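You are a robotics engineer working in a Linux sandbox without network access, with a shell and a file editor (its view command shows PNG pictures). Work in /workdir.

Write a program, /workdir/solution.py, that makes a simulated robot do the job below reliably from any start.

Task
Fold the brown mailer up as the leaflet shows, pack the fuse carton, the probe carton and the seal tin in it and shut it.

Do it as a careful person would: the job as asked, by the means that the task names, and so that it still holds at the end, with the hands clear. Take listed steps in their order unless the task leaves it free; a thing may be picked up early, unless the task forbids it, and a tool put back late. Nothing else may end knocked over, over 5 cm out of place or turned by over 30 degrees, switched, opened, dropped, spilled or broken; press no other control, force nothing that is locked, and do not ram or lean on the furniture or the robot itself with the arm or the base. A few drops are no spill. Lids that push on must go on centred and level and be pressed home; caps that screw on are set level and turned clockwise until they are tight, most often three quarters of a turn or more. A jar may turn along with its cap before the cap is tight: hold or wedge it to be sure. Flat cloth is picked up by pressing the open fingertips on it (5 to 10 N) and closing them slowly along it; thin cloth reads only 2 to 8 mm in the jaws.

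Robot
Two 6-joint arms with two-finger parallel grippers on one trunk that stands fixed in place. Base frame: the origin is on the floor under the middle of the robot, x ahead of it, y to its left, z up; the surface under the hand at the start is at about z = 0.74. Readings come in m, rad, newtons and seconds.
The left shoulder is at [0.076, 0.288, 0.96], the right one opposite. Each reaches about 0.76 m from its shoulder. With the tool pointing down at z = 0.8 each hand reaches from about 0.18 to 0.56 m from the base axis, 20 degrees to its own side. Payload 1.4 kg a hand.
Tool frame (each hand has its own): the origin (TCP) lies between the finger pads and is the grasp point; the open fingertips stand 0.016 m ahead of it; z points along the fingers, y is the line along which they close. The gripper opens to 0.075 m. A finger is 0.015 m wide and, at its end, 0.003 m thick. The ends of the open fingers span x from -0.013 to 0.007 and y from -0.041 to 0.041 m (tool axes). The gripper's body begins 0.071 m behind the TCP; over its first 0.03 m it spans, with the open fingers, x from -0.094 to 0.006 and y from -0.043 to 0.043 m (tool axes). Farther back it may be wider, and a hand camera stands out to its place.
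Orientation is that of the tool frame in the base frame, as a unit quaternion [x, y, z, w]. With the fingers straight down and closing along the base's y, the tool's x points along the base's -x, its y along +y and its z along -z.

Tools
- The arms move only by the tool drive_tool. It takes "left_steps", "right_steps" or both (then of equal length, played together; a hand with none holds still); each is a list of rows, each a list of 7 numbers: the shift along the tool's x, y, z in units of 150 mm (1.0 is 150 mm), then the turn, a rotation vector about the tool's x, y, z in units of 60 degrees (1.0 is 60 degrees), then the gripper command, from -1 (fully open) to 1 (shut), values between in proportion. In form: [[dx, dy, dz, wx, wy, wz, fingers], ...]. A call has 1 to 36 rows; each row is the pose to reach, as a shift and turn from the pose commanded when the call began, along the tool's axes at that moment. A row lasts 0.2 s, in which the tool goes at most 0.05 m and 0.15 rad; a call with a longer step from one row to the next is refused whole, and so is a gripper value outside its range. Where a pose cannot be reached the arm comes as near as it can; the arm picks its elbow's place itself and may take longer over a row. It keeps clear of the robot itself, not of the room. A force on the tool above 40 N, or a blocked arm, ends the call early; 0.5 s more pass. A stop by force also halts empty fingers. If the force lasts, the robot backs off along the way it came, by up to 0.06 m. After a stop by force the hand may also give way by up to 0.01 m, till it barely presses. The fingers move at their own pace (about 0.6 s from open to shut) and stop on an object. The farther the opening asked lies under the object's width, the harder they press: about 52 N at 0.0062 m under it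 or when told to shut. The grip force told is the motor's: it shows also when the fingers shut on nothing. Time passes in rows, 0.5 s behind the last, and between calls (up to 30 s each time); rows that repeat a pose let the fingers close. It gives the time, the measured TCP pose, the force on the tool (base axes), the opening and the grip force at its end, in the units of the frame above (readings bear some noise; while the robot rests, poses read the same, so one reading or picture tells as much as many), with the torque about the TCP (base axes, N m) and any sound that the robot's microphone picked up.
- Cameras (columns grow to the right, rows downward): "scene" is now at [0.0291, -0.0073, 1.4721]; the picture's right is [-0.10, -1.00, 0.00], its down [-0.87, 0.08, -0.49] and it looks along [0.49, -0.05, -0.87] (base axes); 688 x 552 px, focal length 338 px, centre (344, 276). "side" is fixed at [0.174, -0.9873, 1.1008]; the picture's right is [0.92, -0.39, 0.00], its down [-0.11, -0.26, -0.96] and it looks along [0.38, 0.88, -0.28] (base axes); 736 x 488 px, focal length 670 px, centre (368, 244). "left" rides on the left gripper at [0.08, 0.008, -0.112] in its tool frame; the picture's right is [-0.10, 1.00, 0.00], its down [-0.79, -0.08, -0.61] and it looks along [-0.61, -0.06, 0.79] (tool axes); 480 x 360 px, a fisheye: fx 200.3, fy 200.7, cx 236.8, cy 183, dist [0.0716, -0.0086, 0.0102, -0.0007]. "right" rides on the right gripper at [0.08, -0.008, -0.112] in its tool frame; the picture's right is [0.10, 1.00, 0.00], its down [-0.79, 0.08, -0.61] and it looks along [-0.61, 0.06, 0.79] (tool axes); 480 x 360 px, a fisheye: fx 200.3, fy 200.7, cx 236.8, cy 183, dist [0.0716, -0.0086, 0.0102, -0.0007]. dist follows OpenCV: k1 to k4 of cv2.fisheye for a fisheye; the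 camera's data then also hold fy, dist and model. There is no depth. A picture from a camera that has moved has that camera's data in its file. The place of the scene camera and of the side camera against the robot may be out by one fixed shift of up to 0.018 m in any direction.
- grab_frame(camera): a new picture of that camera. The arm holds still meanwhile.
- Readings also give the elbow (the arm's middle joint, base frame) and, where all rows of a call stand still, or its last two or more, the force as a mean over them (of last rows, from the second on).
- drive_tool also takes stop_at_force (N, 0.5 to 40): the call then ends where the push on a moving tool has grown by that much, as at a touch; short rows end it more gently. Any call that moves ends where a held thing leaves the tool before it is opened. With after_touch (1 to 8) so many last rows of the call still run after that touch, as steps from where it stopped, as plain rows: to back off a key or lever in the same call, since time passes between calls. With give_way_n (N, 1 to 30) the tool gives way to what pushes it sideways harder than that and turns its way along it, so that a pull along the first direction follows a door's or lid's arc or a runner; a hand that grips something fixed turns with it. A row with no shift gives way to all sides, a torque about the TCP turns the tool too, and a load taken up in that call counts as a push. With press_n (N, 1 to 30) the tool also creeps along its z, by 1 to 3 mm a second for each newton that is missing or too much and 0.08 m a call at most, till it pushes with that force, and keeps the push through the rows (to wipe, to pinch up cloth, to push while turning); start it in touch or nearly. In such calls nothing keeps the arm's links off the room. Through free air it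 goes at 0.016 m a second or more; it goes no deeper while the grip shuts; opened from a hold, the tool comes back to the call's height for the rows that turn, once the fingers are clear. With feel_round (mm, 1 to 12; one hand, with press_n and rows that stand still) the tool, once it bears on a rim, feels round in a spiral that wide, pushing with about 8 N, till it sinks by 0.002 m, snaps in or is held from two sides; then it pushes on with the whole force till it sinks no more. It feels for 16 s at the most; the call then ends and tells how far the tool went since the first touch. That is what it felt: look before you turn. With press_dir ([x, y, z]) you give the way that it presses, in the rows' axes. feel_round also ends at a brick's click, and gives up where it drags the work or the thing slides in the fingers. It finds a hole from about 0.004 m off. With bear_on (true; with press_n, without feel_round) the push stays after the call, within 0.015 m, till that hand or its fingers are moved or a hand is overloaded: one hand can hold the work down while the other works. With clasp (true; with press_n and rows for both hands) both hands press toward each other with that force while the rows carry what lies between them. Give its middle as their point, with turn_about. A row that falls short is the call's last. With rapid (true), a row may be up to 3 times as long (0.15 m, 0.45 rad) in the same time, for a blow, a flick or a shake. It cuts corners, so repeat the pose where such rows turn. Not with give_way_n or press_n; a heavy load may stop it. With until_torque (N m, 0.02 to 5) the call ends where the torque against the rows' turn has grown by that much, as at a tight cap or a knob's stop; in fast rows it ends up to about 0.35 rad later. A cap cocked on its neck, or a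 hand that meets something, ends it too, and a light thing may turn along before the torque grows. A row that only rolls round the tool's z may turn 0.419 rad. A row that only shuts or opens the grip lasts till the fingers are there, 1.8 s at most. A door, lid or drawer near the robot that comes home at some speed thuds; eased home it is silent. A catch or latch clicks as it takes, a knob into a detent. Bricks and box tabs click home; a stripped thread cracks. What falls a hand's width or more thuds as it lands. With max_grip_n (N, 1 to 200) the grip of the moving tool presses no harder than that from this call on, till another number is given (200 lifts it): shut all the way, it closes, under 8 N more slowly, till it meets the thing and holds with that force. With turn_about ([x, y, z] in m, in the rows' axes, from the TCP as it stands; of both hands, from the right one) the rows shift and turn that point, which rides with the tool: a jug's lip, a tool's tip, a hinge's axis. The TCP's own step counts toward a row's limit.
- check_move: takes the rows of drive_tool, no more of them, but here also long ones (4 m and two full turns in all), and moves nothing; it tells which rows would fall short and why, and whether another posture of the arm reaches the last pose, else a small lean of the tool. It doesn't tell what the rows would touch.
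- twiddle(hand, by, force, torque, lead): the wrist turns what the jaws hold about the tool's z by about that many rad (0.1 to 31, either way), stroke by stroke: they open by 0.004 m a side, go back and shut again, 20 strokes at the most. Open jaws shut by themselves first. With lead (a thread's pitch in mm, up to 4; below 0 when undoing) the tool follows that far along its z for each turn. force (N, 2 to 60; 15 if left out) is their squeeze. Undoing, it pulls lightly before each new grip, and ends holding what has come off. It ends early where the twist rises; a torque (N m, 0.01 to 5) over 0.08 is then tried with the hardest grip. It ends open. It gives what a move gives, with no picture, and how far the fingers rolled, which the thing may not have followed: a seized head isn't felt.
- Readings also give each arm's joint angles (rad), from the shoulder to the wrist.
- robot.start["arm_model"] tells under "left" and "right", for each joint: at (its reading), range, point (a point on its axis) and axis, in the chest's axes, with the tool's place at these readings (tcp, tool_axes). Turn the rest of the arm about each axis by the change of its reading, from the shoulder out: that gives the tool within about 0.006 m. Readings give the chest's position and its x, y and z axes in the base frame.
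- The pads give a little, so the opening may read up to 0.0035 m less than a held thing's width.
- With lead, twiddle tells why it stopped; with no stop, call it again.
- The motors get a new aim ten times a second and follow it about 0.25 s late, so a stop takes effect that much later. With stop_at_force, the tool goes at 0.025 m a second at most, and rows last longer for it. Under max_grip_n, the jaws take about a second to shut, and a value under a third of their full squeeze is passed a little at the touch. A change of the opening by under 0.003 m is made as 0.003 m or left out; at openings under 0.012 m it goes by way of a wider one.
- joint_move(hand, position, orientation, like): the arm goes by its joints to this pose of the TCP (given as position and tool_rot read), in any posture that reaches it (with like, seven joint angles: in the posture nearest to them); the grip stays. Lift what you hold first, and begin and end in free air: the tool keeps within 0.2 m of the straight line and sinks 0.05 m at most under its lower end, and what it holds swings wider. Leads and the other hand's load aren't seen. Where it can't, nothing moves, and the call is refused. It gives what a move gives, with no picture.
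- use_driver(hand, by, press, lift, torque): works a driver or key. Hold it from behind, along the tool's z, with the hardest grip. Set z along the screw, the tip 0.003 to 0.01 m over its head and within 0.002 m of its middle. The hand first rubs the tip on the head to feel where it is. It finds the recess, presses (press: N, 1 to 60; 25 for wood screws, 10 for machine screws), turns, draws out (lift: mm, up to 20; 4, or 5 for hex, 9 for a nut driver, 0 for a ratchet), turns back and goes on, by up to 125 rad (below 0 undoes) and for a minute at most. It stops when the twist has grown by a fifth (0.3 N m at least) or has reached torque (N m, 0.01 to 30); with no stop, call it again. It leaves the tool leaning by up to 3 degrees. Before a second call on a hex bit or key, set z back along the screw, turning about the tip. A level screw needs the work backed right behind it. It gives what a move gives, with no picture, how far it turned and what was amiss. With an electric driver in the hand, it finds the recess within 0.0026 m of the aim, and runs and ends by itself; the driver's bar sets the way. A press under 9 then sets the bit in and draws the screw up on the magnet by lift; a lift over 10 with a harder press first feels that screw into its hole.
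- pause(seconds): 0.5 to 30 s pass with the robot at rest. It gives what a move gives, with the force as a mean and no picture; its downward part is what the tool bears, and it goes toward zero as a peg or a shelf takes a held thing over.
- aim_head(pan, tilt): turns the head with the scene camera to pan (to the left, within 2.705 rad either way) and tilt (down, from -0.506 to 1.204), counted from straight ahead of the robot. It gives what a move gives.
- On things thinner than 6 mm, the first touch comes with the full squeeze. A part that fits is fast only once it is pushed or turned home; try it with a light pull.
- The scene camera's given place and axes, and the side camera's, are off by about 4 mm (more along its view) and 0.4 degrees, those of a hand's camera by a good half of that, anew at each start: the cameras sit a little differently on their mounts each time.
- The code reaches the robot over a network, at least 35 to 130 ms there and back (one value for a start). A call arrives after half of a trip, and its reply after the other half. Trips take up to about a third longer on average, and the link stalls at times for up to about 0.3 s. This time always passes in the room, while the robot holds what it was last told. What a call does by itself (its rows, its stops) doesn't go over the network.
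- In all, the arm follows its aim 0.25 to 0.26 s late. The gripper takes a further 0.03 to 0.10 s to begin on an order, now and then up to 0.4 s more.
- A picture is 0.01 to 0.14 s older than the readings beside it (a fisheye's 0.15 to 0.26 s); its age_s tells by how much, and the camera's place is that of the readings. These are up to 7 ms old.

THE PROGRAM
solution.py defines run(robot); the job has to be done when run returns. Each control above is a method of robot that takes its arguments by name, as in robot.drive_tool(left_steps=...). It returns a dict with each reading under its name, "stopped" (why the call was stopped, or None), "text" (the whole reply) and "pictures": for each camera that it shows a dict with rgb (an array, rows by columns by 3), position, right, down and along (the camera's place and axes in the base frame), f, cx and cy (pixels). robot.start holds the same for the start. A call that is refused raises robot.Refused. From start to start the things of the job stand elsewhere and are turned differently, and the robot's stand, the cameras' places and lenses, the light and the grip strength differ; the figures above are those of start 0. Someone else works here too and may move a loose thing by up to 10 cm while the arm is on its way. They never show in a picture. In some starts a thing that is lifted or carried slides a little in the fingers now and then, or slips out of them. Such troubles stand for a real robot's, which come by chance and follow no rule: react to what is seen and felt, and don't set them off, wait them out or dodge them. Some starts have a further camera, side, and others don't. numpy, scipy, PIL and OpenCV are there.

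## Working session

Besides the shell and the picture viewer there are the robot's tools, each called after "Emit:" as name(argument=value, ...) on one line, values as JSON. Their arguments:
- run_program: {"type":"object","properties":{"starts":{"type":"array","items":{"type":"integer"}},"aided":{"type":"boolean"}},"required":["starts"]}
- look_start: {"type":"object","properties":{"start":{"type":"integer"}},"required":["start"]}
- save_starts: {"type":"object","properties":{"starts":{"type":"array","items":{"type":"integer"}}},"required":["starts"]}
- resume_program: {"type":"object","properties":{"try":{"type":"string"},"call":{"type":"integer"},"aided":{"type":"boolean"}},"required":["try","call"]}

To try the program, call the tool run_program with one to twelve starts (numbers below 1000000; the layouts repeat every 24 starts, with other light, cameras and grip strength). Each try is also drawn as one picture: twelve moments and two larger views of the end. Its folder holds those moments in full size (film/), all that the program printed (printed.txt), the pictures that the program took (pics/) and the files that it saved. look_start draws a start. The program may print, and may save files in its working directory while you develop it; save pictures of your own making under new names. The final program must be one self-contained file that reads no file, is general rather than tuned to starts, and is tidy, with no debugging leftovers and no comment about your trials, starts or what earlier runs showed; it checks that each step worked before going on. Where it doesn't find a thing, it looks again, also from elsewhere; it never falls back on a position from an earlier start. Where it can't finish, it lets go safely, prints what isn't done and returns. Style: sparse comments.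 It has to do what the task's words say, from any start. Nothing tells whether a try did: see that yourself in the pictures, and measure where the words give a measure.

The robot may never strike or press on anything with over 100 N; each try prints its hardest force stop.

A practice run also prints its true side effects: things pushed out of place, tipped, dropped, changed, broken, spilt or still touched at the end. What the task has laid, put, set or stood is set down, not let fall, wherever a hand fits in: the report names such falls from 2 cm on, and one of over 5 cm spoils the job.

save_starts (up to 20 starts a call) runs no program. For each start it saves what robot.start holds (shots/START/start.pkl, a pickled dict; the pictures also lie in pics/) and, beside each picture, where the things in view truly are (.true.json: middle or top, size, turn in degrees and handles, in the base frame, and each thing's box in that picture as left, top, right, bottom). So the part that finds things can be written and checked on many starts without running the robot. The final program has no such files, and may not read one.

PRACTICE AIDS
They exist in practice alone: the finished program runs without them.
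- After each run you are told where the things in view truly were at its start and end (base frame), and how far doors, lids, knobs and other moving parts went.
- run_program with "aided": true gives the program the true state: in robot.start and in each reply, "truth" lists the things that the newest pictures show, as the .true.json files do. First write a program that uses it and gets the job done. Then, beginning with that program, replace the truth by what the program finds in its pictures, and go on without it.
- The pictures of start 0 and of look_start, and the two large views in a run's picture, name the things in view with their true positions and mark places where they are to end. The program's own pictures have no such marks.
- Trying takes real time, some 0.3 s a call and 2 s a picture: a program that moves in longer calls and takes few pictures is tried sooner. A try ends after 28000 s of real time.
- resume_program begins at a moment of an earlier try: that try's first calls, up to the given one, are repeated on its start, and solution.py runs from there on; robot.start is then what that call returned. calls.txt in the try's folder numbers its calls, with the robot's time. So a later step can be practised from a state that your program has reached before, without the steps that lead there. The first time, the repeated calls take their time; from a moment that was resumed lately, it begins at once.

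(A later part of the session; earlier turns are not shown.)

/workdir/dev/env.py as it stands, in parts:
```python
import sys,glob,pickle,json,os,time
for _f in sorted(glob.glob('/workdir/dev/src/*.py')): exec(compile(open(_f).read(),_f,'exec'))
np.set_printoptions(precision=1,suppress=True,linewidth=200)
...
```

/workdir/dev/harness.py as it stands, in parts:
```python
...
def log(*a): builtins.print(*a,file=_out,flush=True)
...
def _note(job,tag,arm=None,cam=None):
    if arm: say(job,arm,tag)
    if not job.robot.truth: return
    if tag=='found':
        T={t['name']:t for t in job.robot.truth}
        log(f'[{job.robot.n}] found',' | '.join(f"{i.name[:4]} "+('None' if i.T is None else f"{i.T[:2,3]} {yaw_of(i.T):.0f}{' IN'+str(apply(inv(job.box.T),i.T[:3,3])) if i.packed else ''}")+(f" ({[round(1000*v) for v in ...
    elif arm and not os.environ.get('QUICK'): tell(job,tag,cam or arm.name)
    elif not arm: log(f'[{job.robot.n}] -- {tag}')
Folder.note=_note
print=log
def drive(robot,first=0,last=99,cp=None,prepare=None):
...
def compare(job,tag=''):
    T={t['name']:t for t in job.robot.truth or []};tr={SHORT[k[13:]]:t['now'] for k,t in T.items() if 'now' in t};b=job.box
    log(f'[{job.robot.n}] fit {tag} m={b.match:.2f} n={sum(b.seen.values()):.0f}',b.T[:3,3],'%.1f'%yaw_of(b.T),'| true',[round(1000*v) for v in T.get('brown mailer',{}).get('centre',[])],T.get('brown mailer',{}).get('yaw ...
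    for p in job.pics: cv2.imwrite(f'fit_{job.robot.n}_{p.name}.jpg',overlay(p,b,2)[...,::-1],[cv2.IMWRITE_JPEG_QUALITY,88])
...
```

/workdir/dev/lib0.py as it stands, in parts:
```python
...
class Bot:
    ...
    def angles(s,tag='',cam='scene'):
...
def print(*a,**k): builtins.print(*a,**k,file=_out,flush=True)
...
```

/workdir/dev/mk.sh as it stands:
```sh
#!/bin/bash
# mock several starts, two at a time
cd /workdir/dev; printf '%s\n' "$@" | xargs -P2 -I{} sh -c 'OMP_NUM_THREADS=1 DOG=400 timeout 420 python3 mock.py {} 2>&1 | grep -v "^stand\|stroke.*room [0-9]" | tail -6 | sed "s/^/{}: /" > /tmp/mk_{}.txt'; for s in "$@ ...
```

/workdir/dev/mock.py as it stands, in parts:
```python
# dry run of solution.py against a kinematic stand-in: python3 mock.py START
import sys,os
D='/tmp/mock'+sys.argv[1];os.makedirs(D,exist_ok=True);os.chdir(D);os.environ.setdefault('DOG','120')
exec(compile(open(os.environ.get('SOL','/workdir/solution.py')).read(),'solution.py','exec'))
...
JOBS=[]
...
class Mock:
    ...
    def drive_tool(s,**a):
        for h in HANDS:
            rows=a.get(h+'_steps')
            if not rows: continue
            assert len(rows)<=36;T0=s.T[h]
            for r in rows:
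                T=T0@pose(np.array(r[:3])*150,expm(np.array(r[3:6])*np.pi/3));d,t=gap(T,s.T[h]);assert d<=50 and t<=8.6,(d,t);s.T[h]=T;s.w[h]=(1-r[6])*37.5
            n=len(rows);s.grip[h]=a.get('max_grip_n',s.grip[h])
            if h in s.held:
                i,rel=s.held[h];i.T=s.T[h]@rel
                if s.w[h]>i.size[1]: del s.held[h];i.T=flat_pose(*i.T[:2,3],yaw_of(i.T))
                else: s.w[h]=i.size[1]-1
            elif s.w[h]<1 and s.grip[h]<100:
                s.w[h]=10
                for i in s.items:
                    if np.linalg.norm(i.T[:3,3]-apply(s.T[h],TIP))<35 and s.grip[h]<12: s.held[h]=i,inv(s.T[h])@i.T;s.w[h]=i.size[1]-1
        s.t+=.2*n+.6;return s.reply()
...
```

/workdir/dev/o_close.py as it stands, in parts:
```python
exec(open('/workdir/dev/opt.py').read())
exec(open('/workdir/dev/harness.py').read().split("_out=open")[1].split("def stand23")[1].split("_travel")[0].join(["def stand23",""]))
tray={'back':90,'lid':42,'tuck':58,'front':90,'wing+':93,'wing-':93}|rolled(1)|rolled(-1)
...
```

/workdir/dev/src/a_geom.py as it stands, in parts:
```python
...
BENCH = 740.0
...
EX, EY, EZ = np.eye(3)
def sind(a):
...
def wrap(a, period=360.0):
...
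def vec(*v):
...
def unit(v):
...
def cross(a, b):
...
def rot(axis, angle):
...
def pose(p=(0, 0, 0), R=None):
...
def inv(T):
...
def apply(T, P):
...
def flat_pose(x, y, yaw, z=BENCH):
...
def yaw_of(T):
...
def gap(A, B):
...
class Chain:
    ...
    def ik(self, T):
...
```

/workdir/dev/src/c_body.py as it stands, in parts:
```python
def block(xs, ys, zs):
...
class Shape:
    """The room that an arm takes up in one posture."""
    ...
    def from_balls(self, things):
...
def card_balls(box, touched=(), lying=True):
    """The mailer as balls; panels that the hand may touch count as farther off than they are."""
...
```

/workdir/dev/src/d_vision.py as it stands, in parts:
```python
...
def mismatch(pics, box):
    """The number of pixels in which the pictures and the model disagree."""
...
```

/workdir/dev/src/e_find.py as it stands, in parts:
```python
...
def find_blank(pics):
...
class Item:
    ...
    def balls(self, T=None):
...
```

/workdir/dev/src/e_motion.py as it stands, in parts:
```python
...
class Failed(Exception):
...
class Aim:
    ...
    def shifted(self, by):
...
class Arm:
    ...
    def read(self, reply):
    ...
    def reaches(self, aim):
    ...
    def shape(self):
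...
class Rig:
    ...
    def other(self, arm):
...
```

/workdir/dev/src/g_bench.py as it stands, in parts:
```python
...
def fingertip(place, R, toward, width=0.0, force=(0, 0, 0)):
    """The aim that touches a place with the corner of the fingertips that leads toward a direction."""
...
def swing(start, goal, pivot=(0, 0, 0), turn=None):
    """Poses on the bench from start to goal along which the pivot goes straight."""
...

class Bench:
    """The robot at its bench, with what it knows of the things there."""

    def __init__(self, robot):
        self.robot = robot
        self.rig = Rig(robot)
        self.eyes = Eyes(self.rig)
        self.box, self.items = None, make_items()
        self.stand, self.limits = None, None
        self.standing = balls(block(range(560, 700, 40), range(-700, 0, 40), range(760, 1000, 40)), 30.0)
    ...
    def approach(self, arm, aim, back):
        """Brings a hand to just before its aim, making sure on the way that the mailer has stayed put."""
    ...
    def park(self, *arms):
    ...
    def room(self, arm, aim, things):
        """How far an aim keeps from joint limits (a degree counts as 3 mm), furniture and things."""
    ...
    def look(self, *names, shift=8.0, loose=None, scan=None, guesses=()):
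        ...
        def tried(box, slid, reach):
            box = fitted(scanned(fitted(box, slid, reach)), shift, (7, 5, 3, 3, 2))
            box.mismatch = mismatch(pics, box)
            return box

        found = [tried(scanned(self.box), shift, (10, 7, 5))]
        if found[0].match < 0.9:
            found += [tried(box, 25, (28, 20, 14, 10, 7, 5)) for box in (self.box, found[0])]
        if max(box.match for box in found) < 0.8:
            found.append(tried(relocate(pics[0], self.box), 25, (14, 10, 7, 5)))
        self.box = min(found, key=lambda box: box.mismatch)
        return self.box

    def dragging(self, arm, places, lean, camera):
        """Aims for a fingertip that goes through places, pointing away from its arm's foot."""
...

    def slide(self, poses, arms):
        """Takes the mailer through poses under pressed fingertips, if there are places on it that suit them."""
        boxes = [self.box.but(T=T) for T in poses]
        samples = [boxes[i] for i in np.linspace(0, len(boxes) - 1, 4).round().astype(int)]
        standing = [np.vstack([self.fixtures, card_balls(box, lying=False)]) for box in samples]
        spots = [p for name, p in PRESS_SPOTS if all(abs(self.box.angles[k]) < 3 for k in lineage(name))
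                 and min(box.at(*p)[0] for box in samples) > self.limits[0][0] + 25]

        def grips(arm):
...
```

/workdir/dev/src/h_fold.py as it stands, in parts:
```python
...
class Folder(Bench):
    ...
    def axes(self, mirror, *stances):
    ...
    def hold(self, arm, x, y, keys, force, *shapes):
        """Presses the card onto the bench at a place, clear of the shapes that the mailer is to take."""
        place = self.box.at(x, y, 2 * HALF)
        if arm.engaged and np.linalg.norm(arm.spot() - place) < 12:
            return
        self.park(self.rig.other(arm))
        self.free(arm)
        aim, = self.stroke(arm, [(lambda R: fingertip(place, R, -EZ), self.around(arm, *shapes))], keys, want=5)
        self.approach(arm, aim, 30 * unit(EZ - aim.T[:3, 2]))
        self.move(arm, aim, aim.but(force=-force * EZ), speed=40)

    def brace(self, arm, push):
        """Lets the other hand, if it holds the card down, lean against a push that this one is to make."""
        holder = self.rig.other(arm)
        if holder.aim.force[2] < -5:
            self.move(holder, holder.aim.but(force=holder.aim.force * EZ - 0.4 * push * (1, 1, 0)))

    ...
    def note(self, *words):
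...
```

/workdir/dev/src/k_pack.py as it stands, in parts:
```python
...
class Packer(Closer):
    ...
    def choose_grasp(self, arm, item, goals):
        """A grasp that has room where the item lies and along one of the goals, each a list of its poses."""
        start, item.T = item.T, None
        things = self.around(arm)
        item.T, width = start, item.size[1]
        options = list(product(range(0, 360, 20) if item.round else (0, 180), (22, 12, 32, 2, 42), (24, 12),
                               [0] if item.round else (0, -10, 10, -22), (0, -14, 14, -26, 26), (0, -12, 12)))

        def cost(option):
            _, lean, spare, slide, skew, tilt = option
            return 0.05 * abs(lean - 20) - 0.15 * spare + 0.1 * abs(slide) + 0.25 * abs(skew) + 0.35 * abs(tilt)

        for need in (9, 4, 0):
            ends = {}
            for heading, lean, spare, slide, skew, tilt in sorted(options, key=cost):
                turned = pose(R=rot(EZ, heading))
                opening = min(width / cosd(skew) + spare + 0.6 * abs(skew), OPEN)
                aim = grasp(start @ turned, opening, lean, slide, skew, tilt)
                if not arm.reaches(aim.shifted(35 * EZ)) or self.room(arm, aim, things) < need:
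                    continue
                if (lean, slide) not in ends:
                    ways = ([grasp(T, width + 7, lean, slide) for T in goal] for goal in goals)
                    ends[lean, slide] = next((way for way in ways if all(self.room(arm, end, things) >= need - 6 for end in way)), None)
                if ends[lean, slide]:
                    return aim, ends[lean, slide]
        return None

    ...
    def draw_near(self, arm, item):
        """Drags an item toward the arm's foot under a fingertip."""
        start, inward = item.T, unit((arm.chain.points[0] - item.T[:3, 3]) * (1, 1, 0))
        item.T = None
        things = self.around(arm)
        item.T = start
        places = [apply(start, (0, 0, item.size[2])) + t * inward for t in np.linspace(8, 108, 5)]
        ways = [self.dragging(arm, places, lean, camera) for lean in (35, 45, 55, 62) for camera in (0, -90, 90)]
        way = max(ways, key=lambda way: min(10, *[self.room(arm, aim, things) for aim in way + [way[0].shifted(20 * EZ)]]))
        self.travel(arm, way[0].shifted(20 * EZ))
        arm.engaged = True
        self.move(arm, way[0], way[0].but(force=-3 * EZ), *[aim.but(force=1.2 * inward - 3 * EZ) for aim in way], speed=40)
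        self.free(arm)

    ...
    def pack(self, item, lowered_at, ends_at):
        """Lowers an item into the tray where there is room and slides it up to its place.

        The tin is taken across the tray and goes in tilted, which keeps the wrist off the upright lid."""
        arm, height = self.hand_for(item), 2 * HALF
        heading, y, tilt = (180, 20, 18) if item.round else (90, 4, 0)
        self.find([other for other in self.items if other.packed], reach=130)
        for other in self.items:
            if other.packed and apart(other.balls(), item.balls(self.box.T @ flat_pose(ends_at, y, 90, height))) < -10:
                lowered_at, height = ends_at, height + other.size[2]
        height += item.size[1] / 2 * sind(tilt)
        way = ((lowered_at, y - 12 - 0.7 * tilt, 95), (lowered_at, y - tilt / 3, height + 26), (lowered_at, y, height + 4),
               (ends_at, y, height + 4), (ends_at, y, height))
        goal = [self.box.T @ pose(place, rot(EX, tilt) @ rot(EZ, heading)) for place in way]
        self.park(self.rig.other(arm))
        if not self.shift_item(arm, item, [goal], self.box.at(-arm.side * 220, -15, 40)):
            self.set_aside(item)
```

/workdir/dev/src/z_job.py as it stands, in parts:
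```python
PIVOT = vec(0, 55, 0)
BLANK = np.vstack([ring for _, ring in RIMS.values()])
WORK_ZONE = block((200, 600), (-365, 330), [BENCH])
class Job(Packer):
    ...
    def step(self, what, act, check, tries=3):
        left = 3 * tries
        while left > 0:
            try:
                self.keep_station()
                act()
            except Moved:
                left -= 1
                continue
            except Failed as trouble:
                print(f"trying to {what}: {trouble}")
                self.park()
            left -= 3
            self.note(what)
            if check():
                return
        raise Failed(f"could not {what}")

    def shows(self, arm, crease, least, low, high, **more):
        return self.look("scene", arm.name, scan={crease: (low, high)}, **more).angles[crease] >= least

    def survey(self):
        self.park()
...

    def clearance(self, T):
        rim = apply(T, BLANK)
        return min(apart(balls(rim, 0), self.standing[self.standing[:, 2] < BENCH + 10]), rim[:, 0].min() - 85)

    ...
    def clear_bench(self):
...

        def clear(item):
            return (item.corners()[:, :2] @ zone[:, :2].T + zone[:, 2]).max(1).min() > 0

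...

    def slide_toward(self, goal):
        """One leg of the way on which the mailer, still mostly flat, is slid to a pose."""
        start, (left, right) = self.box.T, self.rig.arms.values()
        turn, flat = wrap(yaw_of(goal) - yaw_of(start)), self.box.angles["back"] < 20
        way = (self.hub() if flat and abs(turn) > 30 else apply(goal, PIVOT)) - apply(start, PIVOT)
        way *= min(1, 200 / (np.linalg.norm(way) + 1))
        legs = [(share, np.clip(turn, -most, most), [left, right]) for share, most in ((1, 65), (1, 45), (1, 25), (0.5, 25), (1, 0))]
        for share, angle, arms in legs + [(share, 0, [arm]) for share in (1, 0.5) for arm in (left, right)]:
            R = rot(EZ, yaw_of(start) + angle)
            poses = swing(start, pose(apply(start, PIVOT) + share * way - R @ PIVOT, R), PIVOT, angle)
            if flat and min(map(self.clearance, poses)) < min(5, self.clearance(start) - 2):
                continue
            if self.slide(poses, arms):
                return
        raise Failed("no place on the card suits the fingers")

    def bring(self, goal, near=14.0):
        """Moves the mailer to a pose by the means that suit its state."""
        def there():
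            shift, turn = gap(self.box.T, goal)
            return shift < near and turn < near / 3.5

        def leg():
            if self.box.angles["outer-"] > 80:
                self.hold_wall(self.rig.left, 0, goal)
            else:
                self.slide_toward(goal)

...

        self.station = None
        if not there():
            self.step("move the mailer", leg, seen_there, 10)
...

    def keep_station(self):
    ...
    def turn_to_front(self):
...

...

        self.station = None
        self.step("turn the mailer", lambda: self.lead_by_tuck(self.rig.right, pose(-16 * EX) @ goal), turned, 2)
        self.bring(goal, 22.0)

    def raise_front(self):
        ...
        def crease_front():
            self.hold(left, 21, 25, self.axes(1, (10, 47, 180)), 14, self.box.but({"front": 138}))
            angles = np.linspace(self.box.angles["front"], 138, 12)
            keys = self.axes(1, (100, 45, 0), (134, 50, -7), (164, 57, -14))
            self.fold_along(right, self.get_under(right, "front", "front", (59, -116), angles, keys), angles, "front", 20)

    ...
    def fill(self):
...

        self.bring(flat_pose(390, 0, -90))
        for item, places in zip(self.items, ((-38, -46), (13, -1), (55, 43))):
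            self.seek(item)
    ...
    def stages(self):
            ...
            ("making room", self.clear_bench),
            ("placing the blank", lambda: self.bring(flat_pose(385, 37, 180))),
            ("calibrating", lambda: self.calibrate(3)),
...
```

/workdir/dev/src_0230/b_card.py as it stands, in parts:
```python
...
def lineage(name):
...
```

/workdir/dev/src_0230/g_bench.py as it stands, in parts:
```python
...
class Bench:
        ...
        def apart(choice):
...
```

```bash
cd /workdir; cp -r dev/src dev/src_0410; head -20 dev/src/a_geom.py; python3 - <<'E'
import re
def sub(f,a,b):
    p='/workdir/dev/src/'+f;s=open(p).read();assert s.count(a)==1,(f,a,s.count(a));open(p,'w').write(s.replace(a,b))
def cut(f,a,z,b):
    p='/workdir/dev/src/'+f;s=open(p).read();i=s.index(a);j=s.index(z,i) if z else len(s);open(p,'w').write(s[:i]+b+s[j:])

cut('z_job.py','    def clearance(self, T):','        def clear(item):','''    def clearance(self, T, things):
        """How far the flat blank keeps from things and from the robot, and its middle from the bench's near edge."""
        rim, low = apply(T, BLANK), things[things[:, 2] < BENCH + 15]
        return min(apart(balls(rim, 0), low), rim[:, 0].min() - 85, apply(T, PIVOT)[0] - self.limits[0][0] - 45)

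    def first_station(self):
        return max((flat_pose(385, y, 180) for y in range(37, 120, 10)), key=lambda T: min(self.clearance(T, self.standing), 28))

    def course(self, goal, things):
        """Poses that take the flat blank to a goal, clear of things and within easy reach (A* on a lattice)."""
        def placed(cell):
            R = rot(EZ, yaw_of(goal) + 7.5 * cell[2])
            return pose(apply(goal, PIVOT) + 15 * vec(*cell[:2], 0) - R @ PIVOT, R)

        def length(cell):
            return hypot(15 * cell[0], 15 * cell[1], 25 * cell[2])

        x, y, _ = (apply(self.box.T, PIVOT) - apply(goal, PIVOT)) / 15
        queue, ways = [(0, 0, (round(x), round(y), round(wrap(yaw_of(self.box.T) - yaw_of(goal)) / 7.5)), None)], {None: []}
        while (0, 0, 0) not in ways:
            _, cost, cell, before = heappop(queue)
            if cell in ways:
                continue
            T = placed(cell)
            ways[cell] = ways[before] + [T]
            toll = 1 + (max(0, 45 - self.clearance(T, things)) / 12) ** 2 + (hypot(*apply(T, PIVOT)[:2] - (380, 30)) / 130) ** 2
            for move in product((-1, 0, 1), repeat=3):
                after, total = (cell[0] + move[0], cell[1] + move[1], (cell[2] + move[2] + 24) % 48 - 24), cost + toll * length(move)
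                if after not in ways:
                    heappush(queue, (total + length(after), total, after, cell))
        return ways[0, 0, 0]

    def clear_bench(self):
        """Sets the items aside that lie where the blank will pass or the hands will work."""
        swept = [apply(T, 1.12 * BLANK) for T in self.course(self.first_station(), self.standing)]
        zone = ConvexHull(np.vstack([WORK_ZONE] + swept)[:, :2]).equations

''')
cut('z_job.py','    def slide_toward(self, goal):','    def bring(','''    def slide_toward(self, goal):
        """One leg of the way on which the mailer, still mostly flat, is slid to a pose."""
        start, things, (left, right) = self.box.T, self.fixtures, self.rig.arms.values()
        flat = self.box.angles["back"] < 20
        course = self.course(goal, things) if flat else swing(start, goal, PIVOT)
        shifts = [apply(T, PIVOT) - apply(start, PIVOT) for T in course]
        count = next((i for i, T in enumerate(course) if np.linalg.norm(shifts[i]) > 200 or gap(start, T)[1] > 62), len(course))
        picks = sorted({(count - 1) * k // 4 for k in (4, 3, 2)}, reverse=True)
        legs = [(i, course[i], [left, right]) for i in picks]
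        legs += [(i, pose(shifts[i]) @ start, arms) for i in picks for arms in ([left, right], [left], [right])]
        for i, end, arms in legs + [((count - 1) // 4, course[(count - 1) // 4], [left, right])]:
            poses = swing(start, end, PIVOT)
            need = min([18] + [self.clearance(T, things) - 4 for T in [start] + course[:i + 1]])
            if max(gap(start, end)) < 2 or flat and min(self.clearance(T, things) for T in poses) < need:
                continue
            if self.slide(poses, arms):
                return
        raise Failed("no place on the card suits the fingers")

''')
sub('z_job.py','''            shift, turn = gap(self.box.T, goal)
            return shift < near and turn < near / 3.5

        def leg():
''','''            shift, turn = gap(self.box.T, goal)
            return max(shift, 3.5 * turn) < near + 4 * max(next(legs) - 4, 0)

        def leg():
''')
sub('z_job.py','''        self.station = None
        if not there():''','''        self.station, legs = None, iter(range(99))
        if not there():''')
sub('z_job.py','self.bring(flat_pose(385, 37, 180))','self.bring(self.first_station())')
sub('z_job.py','pose(-16 * EX) @ goal','pose(-6 * EX) @ goal')
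sub('z_job.py','self.hold(left, 21, 25, self.axes(1, (10, 47, 180)), 14','self.hold(left, 18, 22, self.axes(1, (14, 44, 175)), 14')
sub('z_job.py','(100, 45, 0), (134, 50, -7), (164, 57, -14)','(99, 42, 0), (134, 53, -10), (164, 59, -15)')
sub('z_job.py','(59, -116)','(65, -116)')
sub('z_job.py','((-38, -46), (13, -1), (55, 43))','((-38, -46), (13, -8), (55, 48))')

sub('g_bench.py','''class Bench:
''','''def drag(step, panel, spot):
    """The bench's friction per unit of it, as force and torque, on a panel that is pressed at a spot and makes a step."""
    outline = np.array(PANELS[panel][3])
    low, high = outline.min(0), outline.max(0)
    u, v = (spot[:2] - low) / (high - low)
    corners = block(*zip(low, high), [0])
    forces = np.outer((1 - u, u), (1 - v, v)).reshape(4, 1) * [unit(way) for way in apply(step, corners) - corners]
    return np.r_[forces.sum(0)[:2], np.cross(corners, forces)[:, 2].sum()]


def pulls(spots, wrench):
    """The least forces at spots that add up to a force and torque."""
    levers = np.hstack([[(1, 0), (0, 1), (-y, x)] for x, y, _ in spots])
    return np.linalg.lstsq(levers, wrench, None)[0].reshape(-1, 2)


class Bench:
''')
cut('g_bench.py','    def slide(self, poses, arms):',None,'''    def holds_for(self, boxes, arms):
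        """For each arm a panel, a spot on it and a stance, such that the fingertips need little friction to slide the mailer."""
        samples = [boxes[i] for i in np.linspace(0, len(boxes) - 1, 4).round().astype(int)]
        standing = [np.vstack([self.fixtures, card_balls(box, lying=False)]) for box in samples]
        spots = [(name, p) for name, p in PRESS_SPOTS if all(abs(self.box.angles[k]) < 3 for k in lineage(name))
                 and min(box.at(*p)[0] for box in samples) > self.limits[0][0] + 25]
        drags = np.array([[drag(inv(a.T) @ b.T, *spot) for a, b in (boxes[:2], boxes[-2:])] for spot in spots])

        @cache
        def stance(arm, i):
            for lean, camera in self.rng.permutation([(a, b) for a in (20, 35, 50) for b in (-80, 0, 80)]):
                aims = self.dragging(arm, [box.at(*spots[i][1]) for box in samples], lean, camera)
                if all(self.room(arm, aim, things) > 20 for aim, things in zip(aims, standing)):
                    return lean, camera, [Shape(arm.chain, arm.chain.ik(aim.T), 0) for aim in aims]
            return None

        def cost(choice):
            places = [spots[i][1] for i in choice]
            need = max(np.linalg.norm(pulls(places, wrench), axis=1).max() for wrench in drags[list(choice)].sum(0))
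            return need + np.linalg.norm(np.mean(places, axis=0)) / 3000 - min(np.linalg.norm(places[0] - places[-1]), 300) / 2000

        for worst, choice in sorted((cost(choice), choice) for choice in permutations(range(len(spots)), len(arms)))[:2500]:
            if worst > 1.3 or not all(stance(arm, i) for arm, i in zip(arms, choice)):
                continue
            found = [stance(arm, i) for arm, i in zip(arms, choice)]
            if len(arms) == 1 or all(a.from_balls(b.balls(1)) > 35 for a, b in zip(found[0][2], found[1][2])):
                self.note(f"slide cost {worst:.2f} {[(*spots[i], *own[:2]) for i, own in zip(choice, found)]}")
                return [(*spots[i], *own[:2]) for i, own in zip(choice, found)]
        return None

    def slide(self, poses, arms):
        """Takes the mailer through poses under pressed fingertips, if there are places on it that suit them."""
        boxes = [self.box.but(T=T) for T in poses]
        holds = self.holds_for(boxes, arms)
        if holds is None:
            return False
        steps = [inv(a) @ b for a, b in zip(poses, poses[1:])]
        forces = [pulls([hold[1] for hold in holds], sum(drag(step, *hold[:2]) for hold in holds)) for step in steps[:1] + steps]
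        ways = {}
        self.park(*[arm for arm in self.rig.arms.values() if arm not in arms[:1]])
        for k, (arm, (_, spot, lean, camera)) in enumerate(zip(arms, holds)):
            aims = self.dragging(arm, [box.at(*spot) for box in boxes], lean, camera)
            ways[arm] = [aim.but(force=8 * box.dir(*0.45 * pull[k], -1)) for aim, box, pull in zip(aims, boxes, forces)]
            self.approach(arm, aims[0], 30 * EZ)
        self.rig.move({arm: [way[0].but(force=-8 * EZ)] for arm, way in ways.items()}, speed=30)
        self.rig.move(ways, speed=70)
        for arm in arms:
            self.note("slid", arm)
        self.rig.move({arm: [arm.aim.shifted((arm.aim.spot() - arm.spot() + arm.aim.force) * (1, 1, 0))] for arm in arms}, speed=40)
        self.box = boxes[-1]
        ends = {arm: arm.aim.shifted((arm.spot() - arm.aim.spot()) * (1, 1, 0)).but(force=(0, 0, 0)) for arm in arms}
        self.rig.move({arm: [end, end.shifted(40 * EZ)] for arm, end in ends.items()}, speed=80)
        for arm in arms:
            arm.engaged = False
        return True
''')
sub('g_bench.py','''            box.mismatch = mismatch(pics, box)
            return box
''','''            box.mismatch, box.sight = mismatch(pics, box), pics[0].match
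            return box
''')
sub('g_bench.py','''        self.box = min(found, key=lambda box: box.mismatch)
        return self.box
''','''        if max(box.sight for box in found) < 0.7 and self.box.angles["back"] < 20:
            found += [tried(self.box.but(T=blank.T), 25, (14, 10, 7, 5)) for blank in [find_blank(pics[:1])] if blank]
        best = min(found, key=lambda box: box.mismatch)
        if best.sight < 0.4:
            raise Failed("the mailer does not look as it should")
        self.box = best
        return best
''')
sub('z_job.py','''                self.keep_station()
                act()
            except Moved:
                left -= 1
                continue
            except Failed as trouble:
                print(f"trying to {what}: {trouble}")
                self.park()
            left -= 3
            self.note(what)
            if check():
                return
''','''                self.keep_station()
                act()
            except Moved:
                left -= 1
                continue
            except Failed as trouble:
                print(f"Trying to {what}: {trouble}.")
                self.park()
            left -= 3
            self.note(what)
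            try:
                done = check()
            except Failed:
                self.park()
                done = check()
            if done:
                return
''')
sub('h_fold.py','keys, want=5)','keys, want=0)')
sub('h_fold.py','''        self.move(arm, aim, aim.but(force=-force * EZ), speed=40)
''','''        self.bear(arm, aim, aim.but(force=-force * EZ))

    def bear(self, arm, *way):
        """Goes through aims and presses as the last one says, or as hard as the arm will."""
        for share in (1, 0.85, 0.7):
            if self.move(arm, *way[:-1], way[-1].but(force=share * way[-1].force), speed=40):
                return
        raise Failed(f"the {arm.name} hand cannot hold the card down")
''')
sub('h_fold.py','self.move(holder, holder.aim.but(force=holder.aim.force * EZ - 0.4 * push * (1, 1, 0)))','self.bear(holder, holder.aim.but(force=holder.aim.force * EZ - 0.4 * push * (1, 1, 0)))')
sub('k_pack.py','if not arm.reaches(aim.shifted(35 * EZ)) or self.room(arm, aim, things) < need:','if any(self.room(arm, aim.shifted(height * EZ), things) < need for height in (0, 35)):')
sub('k_pack.py','''        """Drags an item toward the arm's foot under a fingertip."""
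        start, inward = item.T, unit((arm.chain.points[0] - item.T[:3, 3]) * (1, 1, 0))
''','''        """Drags an item under a fingertip to where the arm can grasp it: toward its foot, or away if it lies too near."""
        start, inward = item.T, (arm.chain.points[0] - item.T[:3, 3]) * (1, 1, 0)
        inward = unit(inward) * np.sign(np.linalg.norm(inward) - 300)
''')
sub('k_pack.py','for lean in (35, 45, 55, 62) for camera','for lean in (35, 45, 55, 62, 0, -20) for camera')
cut('k_pack.py','''            if other.packed and apart(''','        goal = [self.box.T @ pose(place','''            if other.packed and apart(other.balls(), item.balls(self.box.T @ flat_pose(lowered_at, y, 90, height))) < -4:
                lowered_at = ends_at = apply(inv(self.box.T), other.T[:3, 3])[0]
                height += other.size[2]
        height += item.size[1] / 2 * sind(tilt)
        gliding = height + (2 if item.round else 6)
        way = ((lowered_at, y - 12 - 0.7 * tilt, 95), (lowered_at, y - tilt / 3, height + 26), (lowered_at, y, gliding),
               (ends_at, y, gliding), (ends_at, y, height))
''')
E
sed -n '/^class Item/,/^def make_items/p' dev/src/e_find.py; cat dev/env.py | head -30
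```

```text
import re
from functools import partial
from itertools import product

import cv2
import numpy as np
from scipy.linalg import block_diag
from scipy.spatial import ConvexHull
from scipy.spatial.distance import cdist
from scipy.spatial.transform import Rotation

# Lengths are in mm, angles in degrees (joint angles in rad), forces in N.
BENCH = 740.0
HANDS = ("left", "right")
EX, EY, EZ = np.eye(3)


def sind(a):
    return np.sin(np.radians(a))

class Item:
    """One of the things to pack; its frame lies under its middle, with x along its length."""

    def __init__(self, name, size, colour):
        self.name, self.size, self.colour = name, vec(*size), colour
        self.round, self.T, self.packed = size[0] == size[1], None, False

    def outline(self, margin=0.0):
        a, b = self.size[:2] / 2 + margin
        return np.array([(a * cosd(t), a * sind(t)) for t in range(0, 360, 15)] if self.round else rectangle((-a, a), (-b, b)))

    def corners(self, T=None):
        return apply(self.T if T is None else T, [(x, y, z) for x, y in self.outline() for z in (0, self.size[2])])

    def balls(self, T=None):
        radius = self.size[2] / 2
        ring = np.vstack([resample(self.outline(-radius + 1), 8), [(0, 0)]])
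        return balls(apply(self.T if T is None else T, np.column_stack([ring, np.full(len(ring), radius)])), radius)

    def mask(self, pic):
        _, g, b = pic.colour.transpose(2, 0, 1)
        if self.colour == "white":
            return cv2.morphologyEx(tones(pic)[1].astype(np.uint8), cv2.MORPH_CLOSE, np.ones((3, 3), np.uint8)) > 0
        own = pic.warmth < -0.42 if self.colour == "blue" else (g + 8 > 1.7 * (b + 8)) & (pic.warmth > 0.7) & (g - b > 56)
        filled = np.zeros(pic.size, np.uint8)
        joined = cv2.morphologyEx(own.astype(np.uint8), cv2.MORPH_CLOSE, np.ones((5, 5), np.uint8))
        for contour in cv2.findContours(joined, cv2.RETR_EXTERNAL, cv2.CHAIN_APPROX_SIMPLE)[0]:
            cv2.fillConvexPoly(filled, cv2.convexHull(contour), 1)
        return filled > 0


def make_items():
import sys,glob,pickle,json,os,time
for _f in sorted(glob.glob('/workdir/dev/src/*.py')): exec(compile(open(_f).read(),_f,'exec'))
np.set_printoptions(precision=1,suppress=True,linewidth=200)
def start(s): return pickle.load(open(f'/workdir/shots/{s}/start.pkl','rb'))
def truth(s):
    T={}
    for f in glob.glob(f'/workdir/shots/{s}/pics/*.true.json'):
        for t in json.load(open(f))['things']: T[t['name']]=t
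    return T
SHORT={'front wall':'front','back wall':'back','lid':'lid','tuck flap':'tuck'}
for _s,_t in(('right','+'),('left','-')):
    for _a,_b in(('front ear','front_ear'),('back ear','back_ear'),('lid wing','wing'),('outer wall','outer'),('wall top','top'),('inner wall','inner')): SHORT[_s+' '+_a]=_b+_t
def true_box(things):
    if isinstance(things,list): things={t['name']:t for t in things}
    b=things['brown mailer'];parts={SHORT[n[13:]]:t for n,t in things.items() if n[13:] in SHORT}
    M=Mailer(np.eye(4),{k:t['now'] for k,t in parts.items()});F=M.frames()
    A=[vec(0,0,1.5)];B=[np.array(b['centre'])*1000]
    for k,t in parts.items():
        if all(a in parts for a in lineage(k)[:-1]) or not any(abs(t['now'])>1 for t in parts.values()):
            pt=crease_line(k)[0].copy()
            if 'ear' in k: pt[1]=96.2*(1 if 'back' in k else -1)
            if 'wing' in k: pt[1]=187.9
            A.append(apply(F[k],pt));B.append(np.array(t['pivot'])*1000)
    A=np.array(A)[:,:2];B=np.array(B)[:,:2];a,c=A-A.mean(0),B-B.mean(0)
    yaw=np.degrees(np.arctan2(np.sum(a[:,0]*c[:,1]-a[:,1]*c[:,0]),np.sum(a*c))) if len(A)>3 else b['yaw']
    t=B.mean(0)-rot(EZ,yaw)[:2,:2]@A.mean(0);M.T=flat_pose(*t,yaw);M.known=set(parts);M.tilt=b['tilt'];return M
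def overlay(pic,box,k=2,full=False):
    im=cv2.resize((255*(pic.rgb/255)**.75).astype('u1'),None,fx=k,fy=k,interpolation=cv2.INTER_CUBIC)
    cs,_=cv2.findContours(cv2.resize(pic.hidden,None,fx=k,fy=k,interpolation=0),cv2.RETR_LIST,cv2.CHAIN_APPROX_SIMPLE);cv2.drawContours(im,cs,-1,(0,160,255),1)
    if box is None: return im
```

```bash
cd /workdir; python3 - <<'E'
def sub(p,a,b):
    s=open(p).read();assert s.count(a)==1,(p,a,s.count(a));open(p,'w').write(s.replace(a,b))
sub('dev/src/a_geom.py','from functools import partial\nfrom itertools import product\n','from functools import cache, partial\nfrom heapq import heappop, heappush\nfrom itertools import count, permutations, product\nfrom math import hypot\n')
sub('dev/src/z_job.py','iter(range(99))','count()')
sub('dev/src/z_job.py','''        count = next((i for i, T in enumerate(course) if np.linalg.norm(shifts[i]) > 200 or gap(start, T)[1] > 62), len(course))
        picks = sorted({(count - 1) * k // 4 for k in (4, 3, 2)}, reverse=True)''','''        last = next((i for i, T in enumerate(course) if np.linalg.norm(shifts[i]) > 200 or gap(start, T)[1] > 62), len(course)) - 1
        picks = sorted({last * k // 4 for k in (4, 3, 2)}, reverse=True)''')
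sub('dev/src/z_job.py','[((count - 1) // 4, course[(count - 1) // 4], [left, right])]','[(last // 4, course[last // 4], [left, right])]')
sub('dev/src/g_bench.py','best.sight < 0.4','best.sight < 0.3')
sub('dev/harness.py',"m={b.match:.2f} n=","m={b.match:.2f} s={b.sight:.2f} n=")
sub('dev/mock.py',"s.T[h]=T;s.w[h]=(1-r[6])*37.5\n","s.T[h]=T;s.w[h]=(1-r[6])*37.5\n            for a_ in [JOBS[-1].rig.arms[h]]*(JOBS[-1].stand is not None):\n                d=a_.shape().from_balls(JOBS[-1].standing)\n                if d<5: log('NEAR STAND',h,round(d),[f.name for f in traceback.extract_stack() if 'src' in f.filename][-7:-3])\n")
sub('dev/mock.py',"import sys,os\n","import sys,os,traceback\n")
E
grep -n "count" dev/src/*.py | grep -v "count_nonzero\|\.count(" | head; cat > solution.py <<'E'
exec(open('/workdir/dev/harness.py').read())
def run(robot): drive(robot)
E
cat > /tmp/sol2.py <<'E'
exec(open('/workdir/dev/harness.py').read())
def run(robot): drive(robot,0,2)
E
SOL=/tmp/sol2.py dev/mk.sh 9 16 20 17; grep -h "slide cost" /tmp/mock{9,16,20,17}/out.txt | sed 's/np.int64//g;s/array//g' | cut -c1-200
```

```text
dev/src/a_geom.py:4:from itertools import count, permutations, product
dev/src/c_body.py:18:def edge_points(piece, count):
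dev/src/c_body.py:20:    return np.vstack([piece] + [piece[i] + t * (piece[j] - piece[i]) for t in np.linspace(0, 1, count + 2)[1:-1]])
dev/src/c_body.py:77:    def balls(self, hand_count=3):
dev/src/c_body.py:78:        hand = np.vstack([edge_points(piece, hand_count) for piece in hand_pieces(self.width)])
dev/src/c_body.py:127:    """The mailer as balls; panels that the hand may touch count as farther off than they are."""
dev/src/e_find.py:24:        """The pose at which outlines cover most of their maps; each layer's mean counts toward the score."""
dev/src/e_find.py:89:    for step, count in ((vec(10, 10, 3), vec(22, 30, 11)), (vec(2.5, 2.5, 1), vec(6, 6, 4))):
dev/src/e_find.py:90:        xs, ys, yaws = (middle + s * np.arange(-n, n + 1) for middle, s, n in zip(best[1], step, count))
dev/src/g_bench.py:15:def between(keys, count):
9:  cpu 15.971179723739624
16:  cpu 10.653975248336792
20:  cpu 8.835213422775269
17:  cpu 11.64865255355835
```

```bash
cd /workdir; python3 - <<'E'
def sub(p,a,b):
    s=open(p).read();assert s.count(a)==1,(p,a,s.count(a));open(p,'w').write(s.replace(a,b))
sub('dev/src/a_geom.py','import count, permutations','import permutations')
sub('dev/src/z_job.py','''near + 4 * max(next(legs) - 4, 0)

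        def leg():
''','''near + 4 * max(len(legs) - 4, 0)

        def leg():
            legs.append(self.box.T)
''')
sub('dev/src/z_job.py','None, count()','None, []')
sub('dev/harness.py',"    if not job.robot.truth: return\n    if tag=='found':","    if not arm and tag!='found': log(f'[{job.robot.n}] -- {tag}')\n    if not job.robot.truth: return\n    if tag=='found':")
sub('dev/harness.py',"    elif not arm: log(f'[{job.robot.n}] -- {tag}')\n","")
sub('dev/src/g_bench.py','{[(*spots[i], *own[:2]) for i, own in zip(choice, found)]}','{[(spots[i][0], *map(int, spots[i][1][:2]), *map(int, own[:2])) for i, own in zip(choice, found)]}')
E
SOL=/tmp/sol2.py dev/mk.sh 9 16 20 17; for s in 9 16 20 17; do echo == $s; sed -n '/DONE 0/,$p' /tmp/mock$s/out.txt | grep -h "slide cost\|fit\|aside" | cut -c1-120; done
```

```text
9:  cpu 13.955678939819336
16:  cpu 9.330289125442505
20:  cpu 7.2357659339904785
17:  cpu 10.474056959152222
== 9
[53] -- set the probe carton aside
[69] -- set the fuse carton aside
[85] -- set the seal tin aside
[87] -- slide cost 0.97 [('inner-', -210, -35, 20, 80), ('lid', 35, 210, 35, 0)]
[90] fit  m=1.00 s=1.00 n=234 [395.3 228.7 740. ] -124.7 | true [] None 
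[100] fit  m=1.00 s=1.00 n=154 [377.7 266.1 740. ] -172.6 | true [] None 
[100] -- slide cost 0.88 [('front', -35, -105, 35, 0), ('lid', 35, 210, 35, 0)]
[103] fit  m=1.00 s=1.00 n=246 [377.3 265.6 740. ] -172.6 | true [] None 
[113] fit  m=1.00 s=1.00 n=160 [369.4 161.7 740. ] -180.0 | true [] None 
[113] -- slide cost 0.86 [('front', 70, -105, 20, -80), ('lid', -35, 175, 50, 80)]
[116] fit  m=1.00 s=1.00 n=312 [369.2 161.  740. ] -180.0 | true [] None 
[126] fit  m=1.00 s=1.00 n=164 [384.6 116.8 740. ] -180.0 | true [] None 
== 16
[55] -- set the seal tin aside
[71] -- set the probe carton aside
[73] -- slide cost 0.95 [('inner+', 210, 0, 20, -80), ('inner-', -210, 35, 20, 0)]
[76] fit  m=1.00 s=1.00 n=330 [571.6 108.4 740. ] 75.3 | true [] None 
[86] fit  m=0.99 s=0.99 n=221 [422.8  65.9 740. ] 135.0 | true [] None 
[86] -- slide cost 0.96 [('front', 70, -105, 20, -80), ('inner-', -210, 35, 35, 80)]
[89] fit  m=1.00 s=1.00 n=359 [422.   65.8 740. ] 135.0 | true [] None 
[99] fit  m=1.00 s=1.00 n=220 [384.3  37.  740. ] 179.9 | true [] None 
== 20
[53] -- set the fuse carton aside
[69] -- set the probe carton aside
[71] -- slide cost 0.99 [('front', -70, -105, 35, -80), ('tuck', -35, 280, 20, -80)]
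[74] fit  m=1.00 s=1.00 n=265 [500.1  58.9 740. ] 140.2 | true [] None 
[84] fit  m=1.00 s=1.00 n=190 [384.  37. 740.] -180.0 | true [] None 
== 17
[42] -- set the fuse carton aside
[58] -- set the seal tin aside
[74] -- set the probe carton aside
[76] -- slide cost 0.96 [('outer-', -140, 0, 20, -80), ('inner+', 210, 35, 50, -80)]
[79] fit  m=1.00 s=1.00 n=333 [446.8 211.9 740. ] -35.1 | true [] None 
[89] fit  m=1.00 s=1.00 n=171 [333.5  65.8 740. ] -67.5 | true [] None 
[89] -- slide cost 1.01 [('inner-', -210, 35, 20, -80), ('lid', 35, 210, 35, 0)]
[92] fit  m=1.00 s=1.00 n=326 [333.   65.2 740. ] -67.6 | true [] None 
[102] fit  m=1.00 s=1.00 n=160 [340.6  90.2 740. ] -127.5 | true [] None 
[102] -- slide cost 0.97 [('inner-', -210, -35, 35, 0), ('tuck', 35, 280, 20, 80)]
[105] fit  m=1.00 s=1.00 n=266 [340.7  89.6 740. ] -127.6 | true [] None 
[115] fit  m=1.00 s=1.00 n=169 [384.4  37.2 740. ] -180.0 | true [] None 
```

```bash
cd /workdir; dev/mk.sh 9 16 20 8 11 23 7 18 13 15 2 4
```

```text
9: NEAR STAND right 4 ['crease', 'approach', 'travel', 'travel']
9:  cpu 65.77539777755737
16:  cpu 61.74525022506714
20: == FAILED shutting the lid Failed('could not tuck the flap in')
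20:   File "/workdir/dev/src/z_job.py", line 34, in step
20:     raise Failed(f"could not {what}")
20: 
20: park KeyError('side')
20:  cpu 61.982638359069824
8: NEAR STAND right 1 ['crease', 'approach', 'travel', 'travel']
8: NEAR STAND right 4 ['fold', 'crease', 'approach', 'move']
8:  cpu 62.59279489517212
11:    travel from [ 230. -520. 1000.] [-50.  11.  88.  81.  90. -15.] slack 7 furn 144 things 259 partner 492
11:    travel to no ik [593.7 -91.7 766. ]
11: Trying to move the mailer: the right arm finds no free way.
11:  cpu 70.3909821510315
23:  cpu 77.0350112915039
7:  cpu 80.37132716178894
18: NEAR STAND right -2 ['crease', 'approach', 'travel', 'travel']
18: NEAR STAND right 2 ['fold', 'crease', 'approach', 'move']
18:  cpu 71.96717977523804
13: == FAILED the right ears Failed('could not fold the right front ear')
13:   File "/workdir/dev/src/z_job.py", line 34, in step
13:     raise Failed(f"could not {what}")
13: 
13: park KeyError('side')
13:  cpu 23.96996569633484
15:  cpu 75.09861516952515
2:  cpu 71.4229564666748
4:  cpu 68.66997838020325
```

```bash
cd /workdir; tail -32 /tmp/mock20/out.txt | cut -c1-170 | grep -v "^\[.*] [a-z ]* [lr] at"; echo; tail -22 /tmp/mock13/out.txt | cut -c1-170| grep -v "^\[.*] [a-z ]* [lr] at"; echo; grep -B6 -A6 "travel from" /tmp/mock11/out.txt | cut -c1-170; grep -h "stroke" /tmp/mock{9,8,18,7}/out.txt | cut -c1-150
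```

```text
[522] -- tuck the flap in
[531] fit  m=0.97 s=0.96 n=242 [383.2  -0.7 740. ] -89.2 | true [] None lid=48~2(nan) tuck=68~8(nan)
[534] fit  m=0.99 s=0.98 n=380 [383.  -1. 740.] -89.0 | true [] None 
   stroke right room 3 bend 0 [(132, 28, 0), (129, 30, 0), (118, 37, 0)]
[543] -- tuck the flap in
[552] fit  m=0.96 s=0.96 n=242 [383.2  -0.9 740. ] -89.2 | true [] None lid=48~2(nan) tuck=68~8(nan)
[555] fit  m=0.97 s=0.95 n=385 [383.   -1.2 740. ] -89.0 | true [] None 
   stroke right room 3 bend 0 [(132, 28, 0), (129, 30, 0), (118, 37, 0)]
[564] -- tuck the flap in
[573] fit  m=0.98 s=0.98 n=244 [383.3  -1.3 740. ] -89.1 | true [] None lid=47~2(nan) tuck=68~8(nan)
[576] fit  m=0.99 s=0.98 n=382 [383.1  -1.8 740. ] -89.0 | true [] None 
   stroke right room 3 bend 0 [(132, 28, 0), (129, 30, 0), (118, 37, 0)]
[585] -- tuck the flap in
[594] fit  m=0.98 s=0.98 n=252 [383.3  -1.9 740. ] -89.1 | true [] None lid=47~2(nan) tuck=68~8(nan)
== FAILED shutting the lid Failed('could not tuck the flap in')
  File "/workdir/dev/src/z_job.py", line 34, in step
    raise Failed(f"could not {what}")

park KeyError('side')

[194] -- fold the front wall
[196] fit  m=0.97 s=1.00 n=334 [433.1  -0.9 740. ] -89.9 | true [] None front=78~1(nan) back=79~0(nan)
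== checkpoint 7 call 196 t=407
== DONE 6 the front wall real 19
   stroke left room 0 bend 0 [(2, 40, -179)]
[202] fit  m=0.64 s=1.00 n=279 [432.3  -1.4 740. ] -89.8 | true [] None 
[210] -- fold the right front ear
[212] fit  m=0.98 s=1.00 n=347 [432.3  -1.8 740. ] -89.6 | true [] None front=78~1(nan) back=79~0(nan) front_ear+=-4~1(nan)
[218] -- fold the right front ear
[220] fit  m=0.97 s=1.00 n=344 [432.2  -2.2 740. ] -89.4 | true [] None front=78~1(nan) back=79~0(nan) front_ear+=-4~1(nan)
[226] -- fold the right front ear
[228] fit  m=0.98 s=1.00 n=345 [432.2  -2.5 740. ] -89.2 | true [] None front=78~1(nan) back=79~0(nan) front_ear+=-4~1(nan)
== FAILED the right ears Failed('could not fold the right front ear')
  File "/workdir/dev/src/z_job.py", line 34, in step
    raise Failed(f"could not {what}")

park KeyError('side')

[95] slid l at [-322.3   91.7    2.9] off [ 0. -0. -0.] push [ 0.  -0.6  2. ] felt [0. 0. 0.] w 0.0
[95] slid r at [ -1.3 -64.5   3. ] off [-0. -0. -0.] push [ 0.  -0.1 -0.6] felt [0. 0. 0.] w 0.0
[97] -- move the mailer
[100] fit  m=1.00 s=1.00 n=192 [348.5  48.  740. ] -112.5 | true [] None 
[100] -- slide cost 0.96 [('inner-', -210, -35, 35, 80), ('tuck', 35, 280, 20, 0)]
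[103] fit  m=1.00 s=1.00 n=287 [348.2  47.8 740. ] -112.6 | true [] None 
   travel from [ 230. -520. 1000.] [-50.  11.  88.  81.  90. -15.] slack 7 furn 144 things 259 partner 492
   travel to no ik [593.7 -91.7 766. ]
Trying to move the mailer: the right arm finds no free way.
[107] -- move the mailer
[108] fit  m=1.00 s=1.00 n=192 [347.5  47.5 740. ] -112.5 | true [] None 
[108] -- slide cost 0.96 [('inner-', -210, -35, 20, -80), ('tuck', 35, 280, 35, 0)]
[111] fit  m=1.00 s=1.00 n=322 [347.   47.4 740. ] -112.6 | true [] None 
   stroke right room 0 bend 0 [(-100, 50, 0)]
   stroke left room 0 bend 0 [(70, 55, -20)]
   stroke left room 0 bend 0 [(100, 50, 0)]
   stroke left room 0 bend 0 [(107, 65, 7)]
   stroke left room 0 bend 0 [(14, 44, 175)]
   stroke left room 0 bend 0 [(2, 40, -179)]
   stroke right room 0 bend 0 [(178, 40, -1)]
   stroke left room 0 bend 0 [(12, 37, 175)]
   stroke right room 0 bend 0 [(168, 37, 5)]
   stroke right room 3 bend 0 [(132, 28, 0), (129, 30, 0), (118, 37, 0)]
   stroke right room 0 bend 0 [(-100, 50, 0)]
   stroke left room 0 bend 0 [(70, 55, -20)]
   stroke left room 0 bend 0 [(100, 50, 0)]
   stroke left room 0 bend 0 [(107, 65, 7)]
   stroke left room 0 bend 0 [(14, 44, 175)]
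   stroke left room 0 bend 0 [(2, 40, -179)]
   stroke right room 0 bend 0 [(178, 40, -1)]
   stroke left room 0 bend 0 [(12, 37, 175)]
   stroke right room 0 bend 9 [(168, 37, 5)]
   stroke right room 3 bend 0 [(132, 28, 0), (129, 30, 0), (118, 37, 0)]
   stroke right room 0 bend 0 [(-100, 50, 0)]
   stroke left room 0 bend 0 [(70, 55, -20)]
   stroke left room 0 bend 0 [(100, 50, 0)]
   stroke left room 0 bend 0 [(107, 65, 7)]
   stroke left room 0 bend 0 [(14, 44, 175)]
   stroke left room 0 bend 0 [(2, 40, -179)]
   stroke right room 3 bend 7 [(167, 59, -87), (131, 38, -102), (108, 29, -113)]
   stroke right room 0 bend 0 [(178, 40, -1)]
   stroke left room 4 bend 3 [(13, 59, -93), (49, 38, -78), (72, 29, -67)]
   stroke left room 0 bend 0 [(12, 37, 175)]
   stroke right room 0 bend 1 [(168, 37, 5)]
   stroke right room 3 bend 0 [(132, 28, 0), (129, 30, 0), (118, 37, 0)]
   stroke right room 0 bend 0 [(-100, 50, 0)]
   stroke left room 0 bend 0 [(70, 55, -20)]
   stroke left room 0 bend 0 [(100, 50, 0)]
   stroke left room 0 bend 0 [(107, 65, 7)]
   stroke left room 0 bend 0 [(14, 44, 175)]
   stroke left room 0 bend 0 [(2, 40, -179)]
   stroke right room 3 bend 3 [(167, 59, -87), (131, 38, -102), (108, 29, -113)]
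   stroke right room 0 bend 1 [(178, 40, -1)]
   stroke left room 3 bend 3 [(13, 59, -93), (49, 38, -78), (72, 29, -67)]
   stroke left room 0 bend 0 [(12, 37, 175)]
   stroke right room 0 bend 1 [(168, 37, 5)]
   stroke right room 3 bend 0 [(132, 28, 0), (129, 30, 0), (118, 37, 0)]
```

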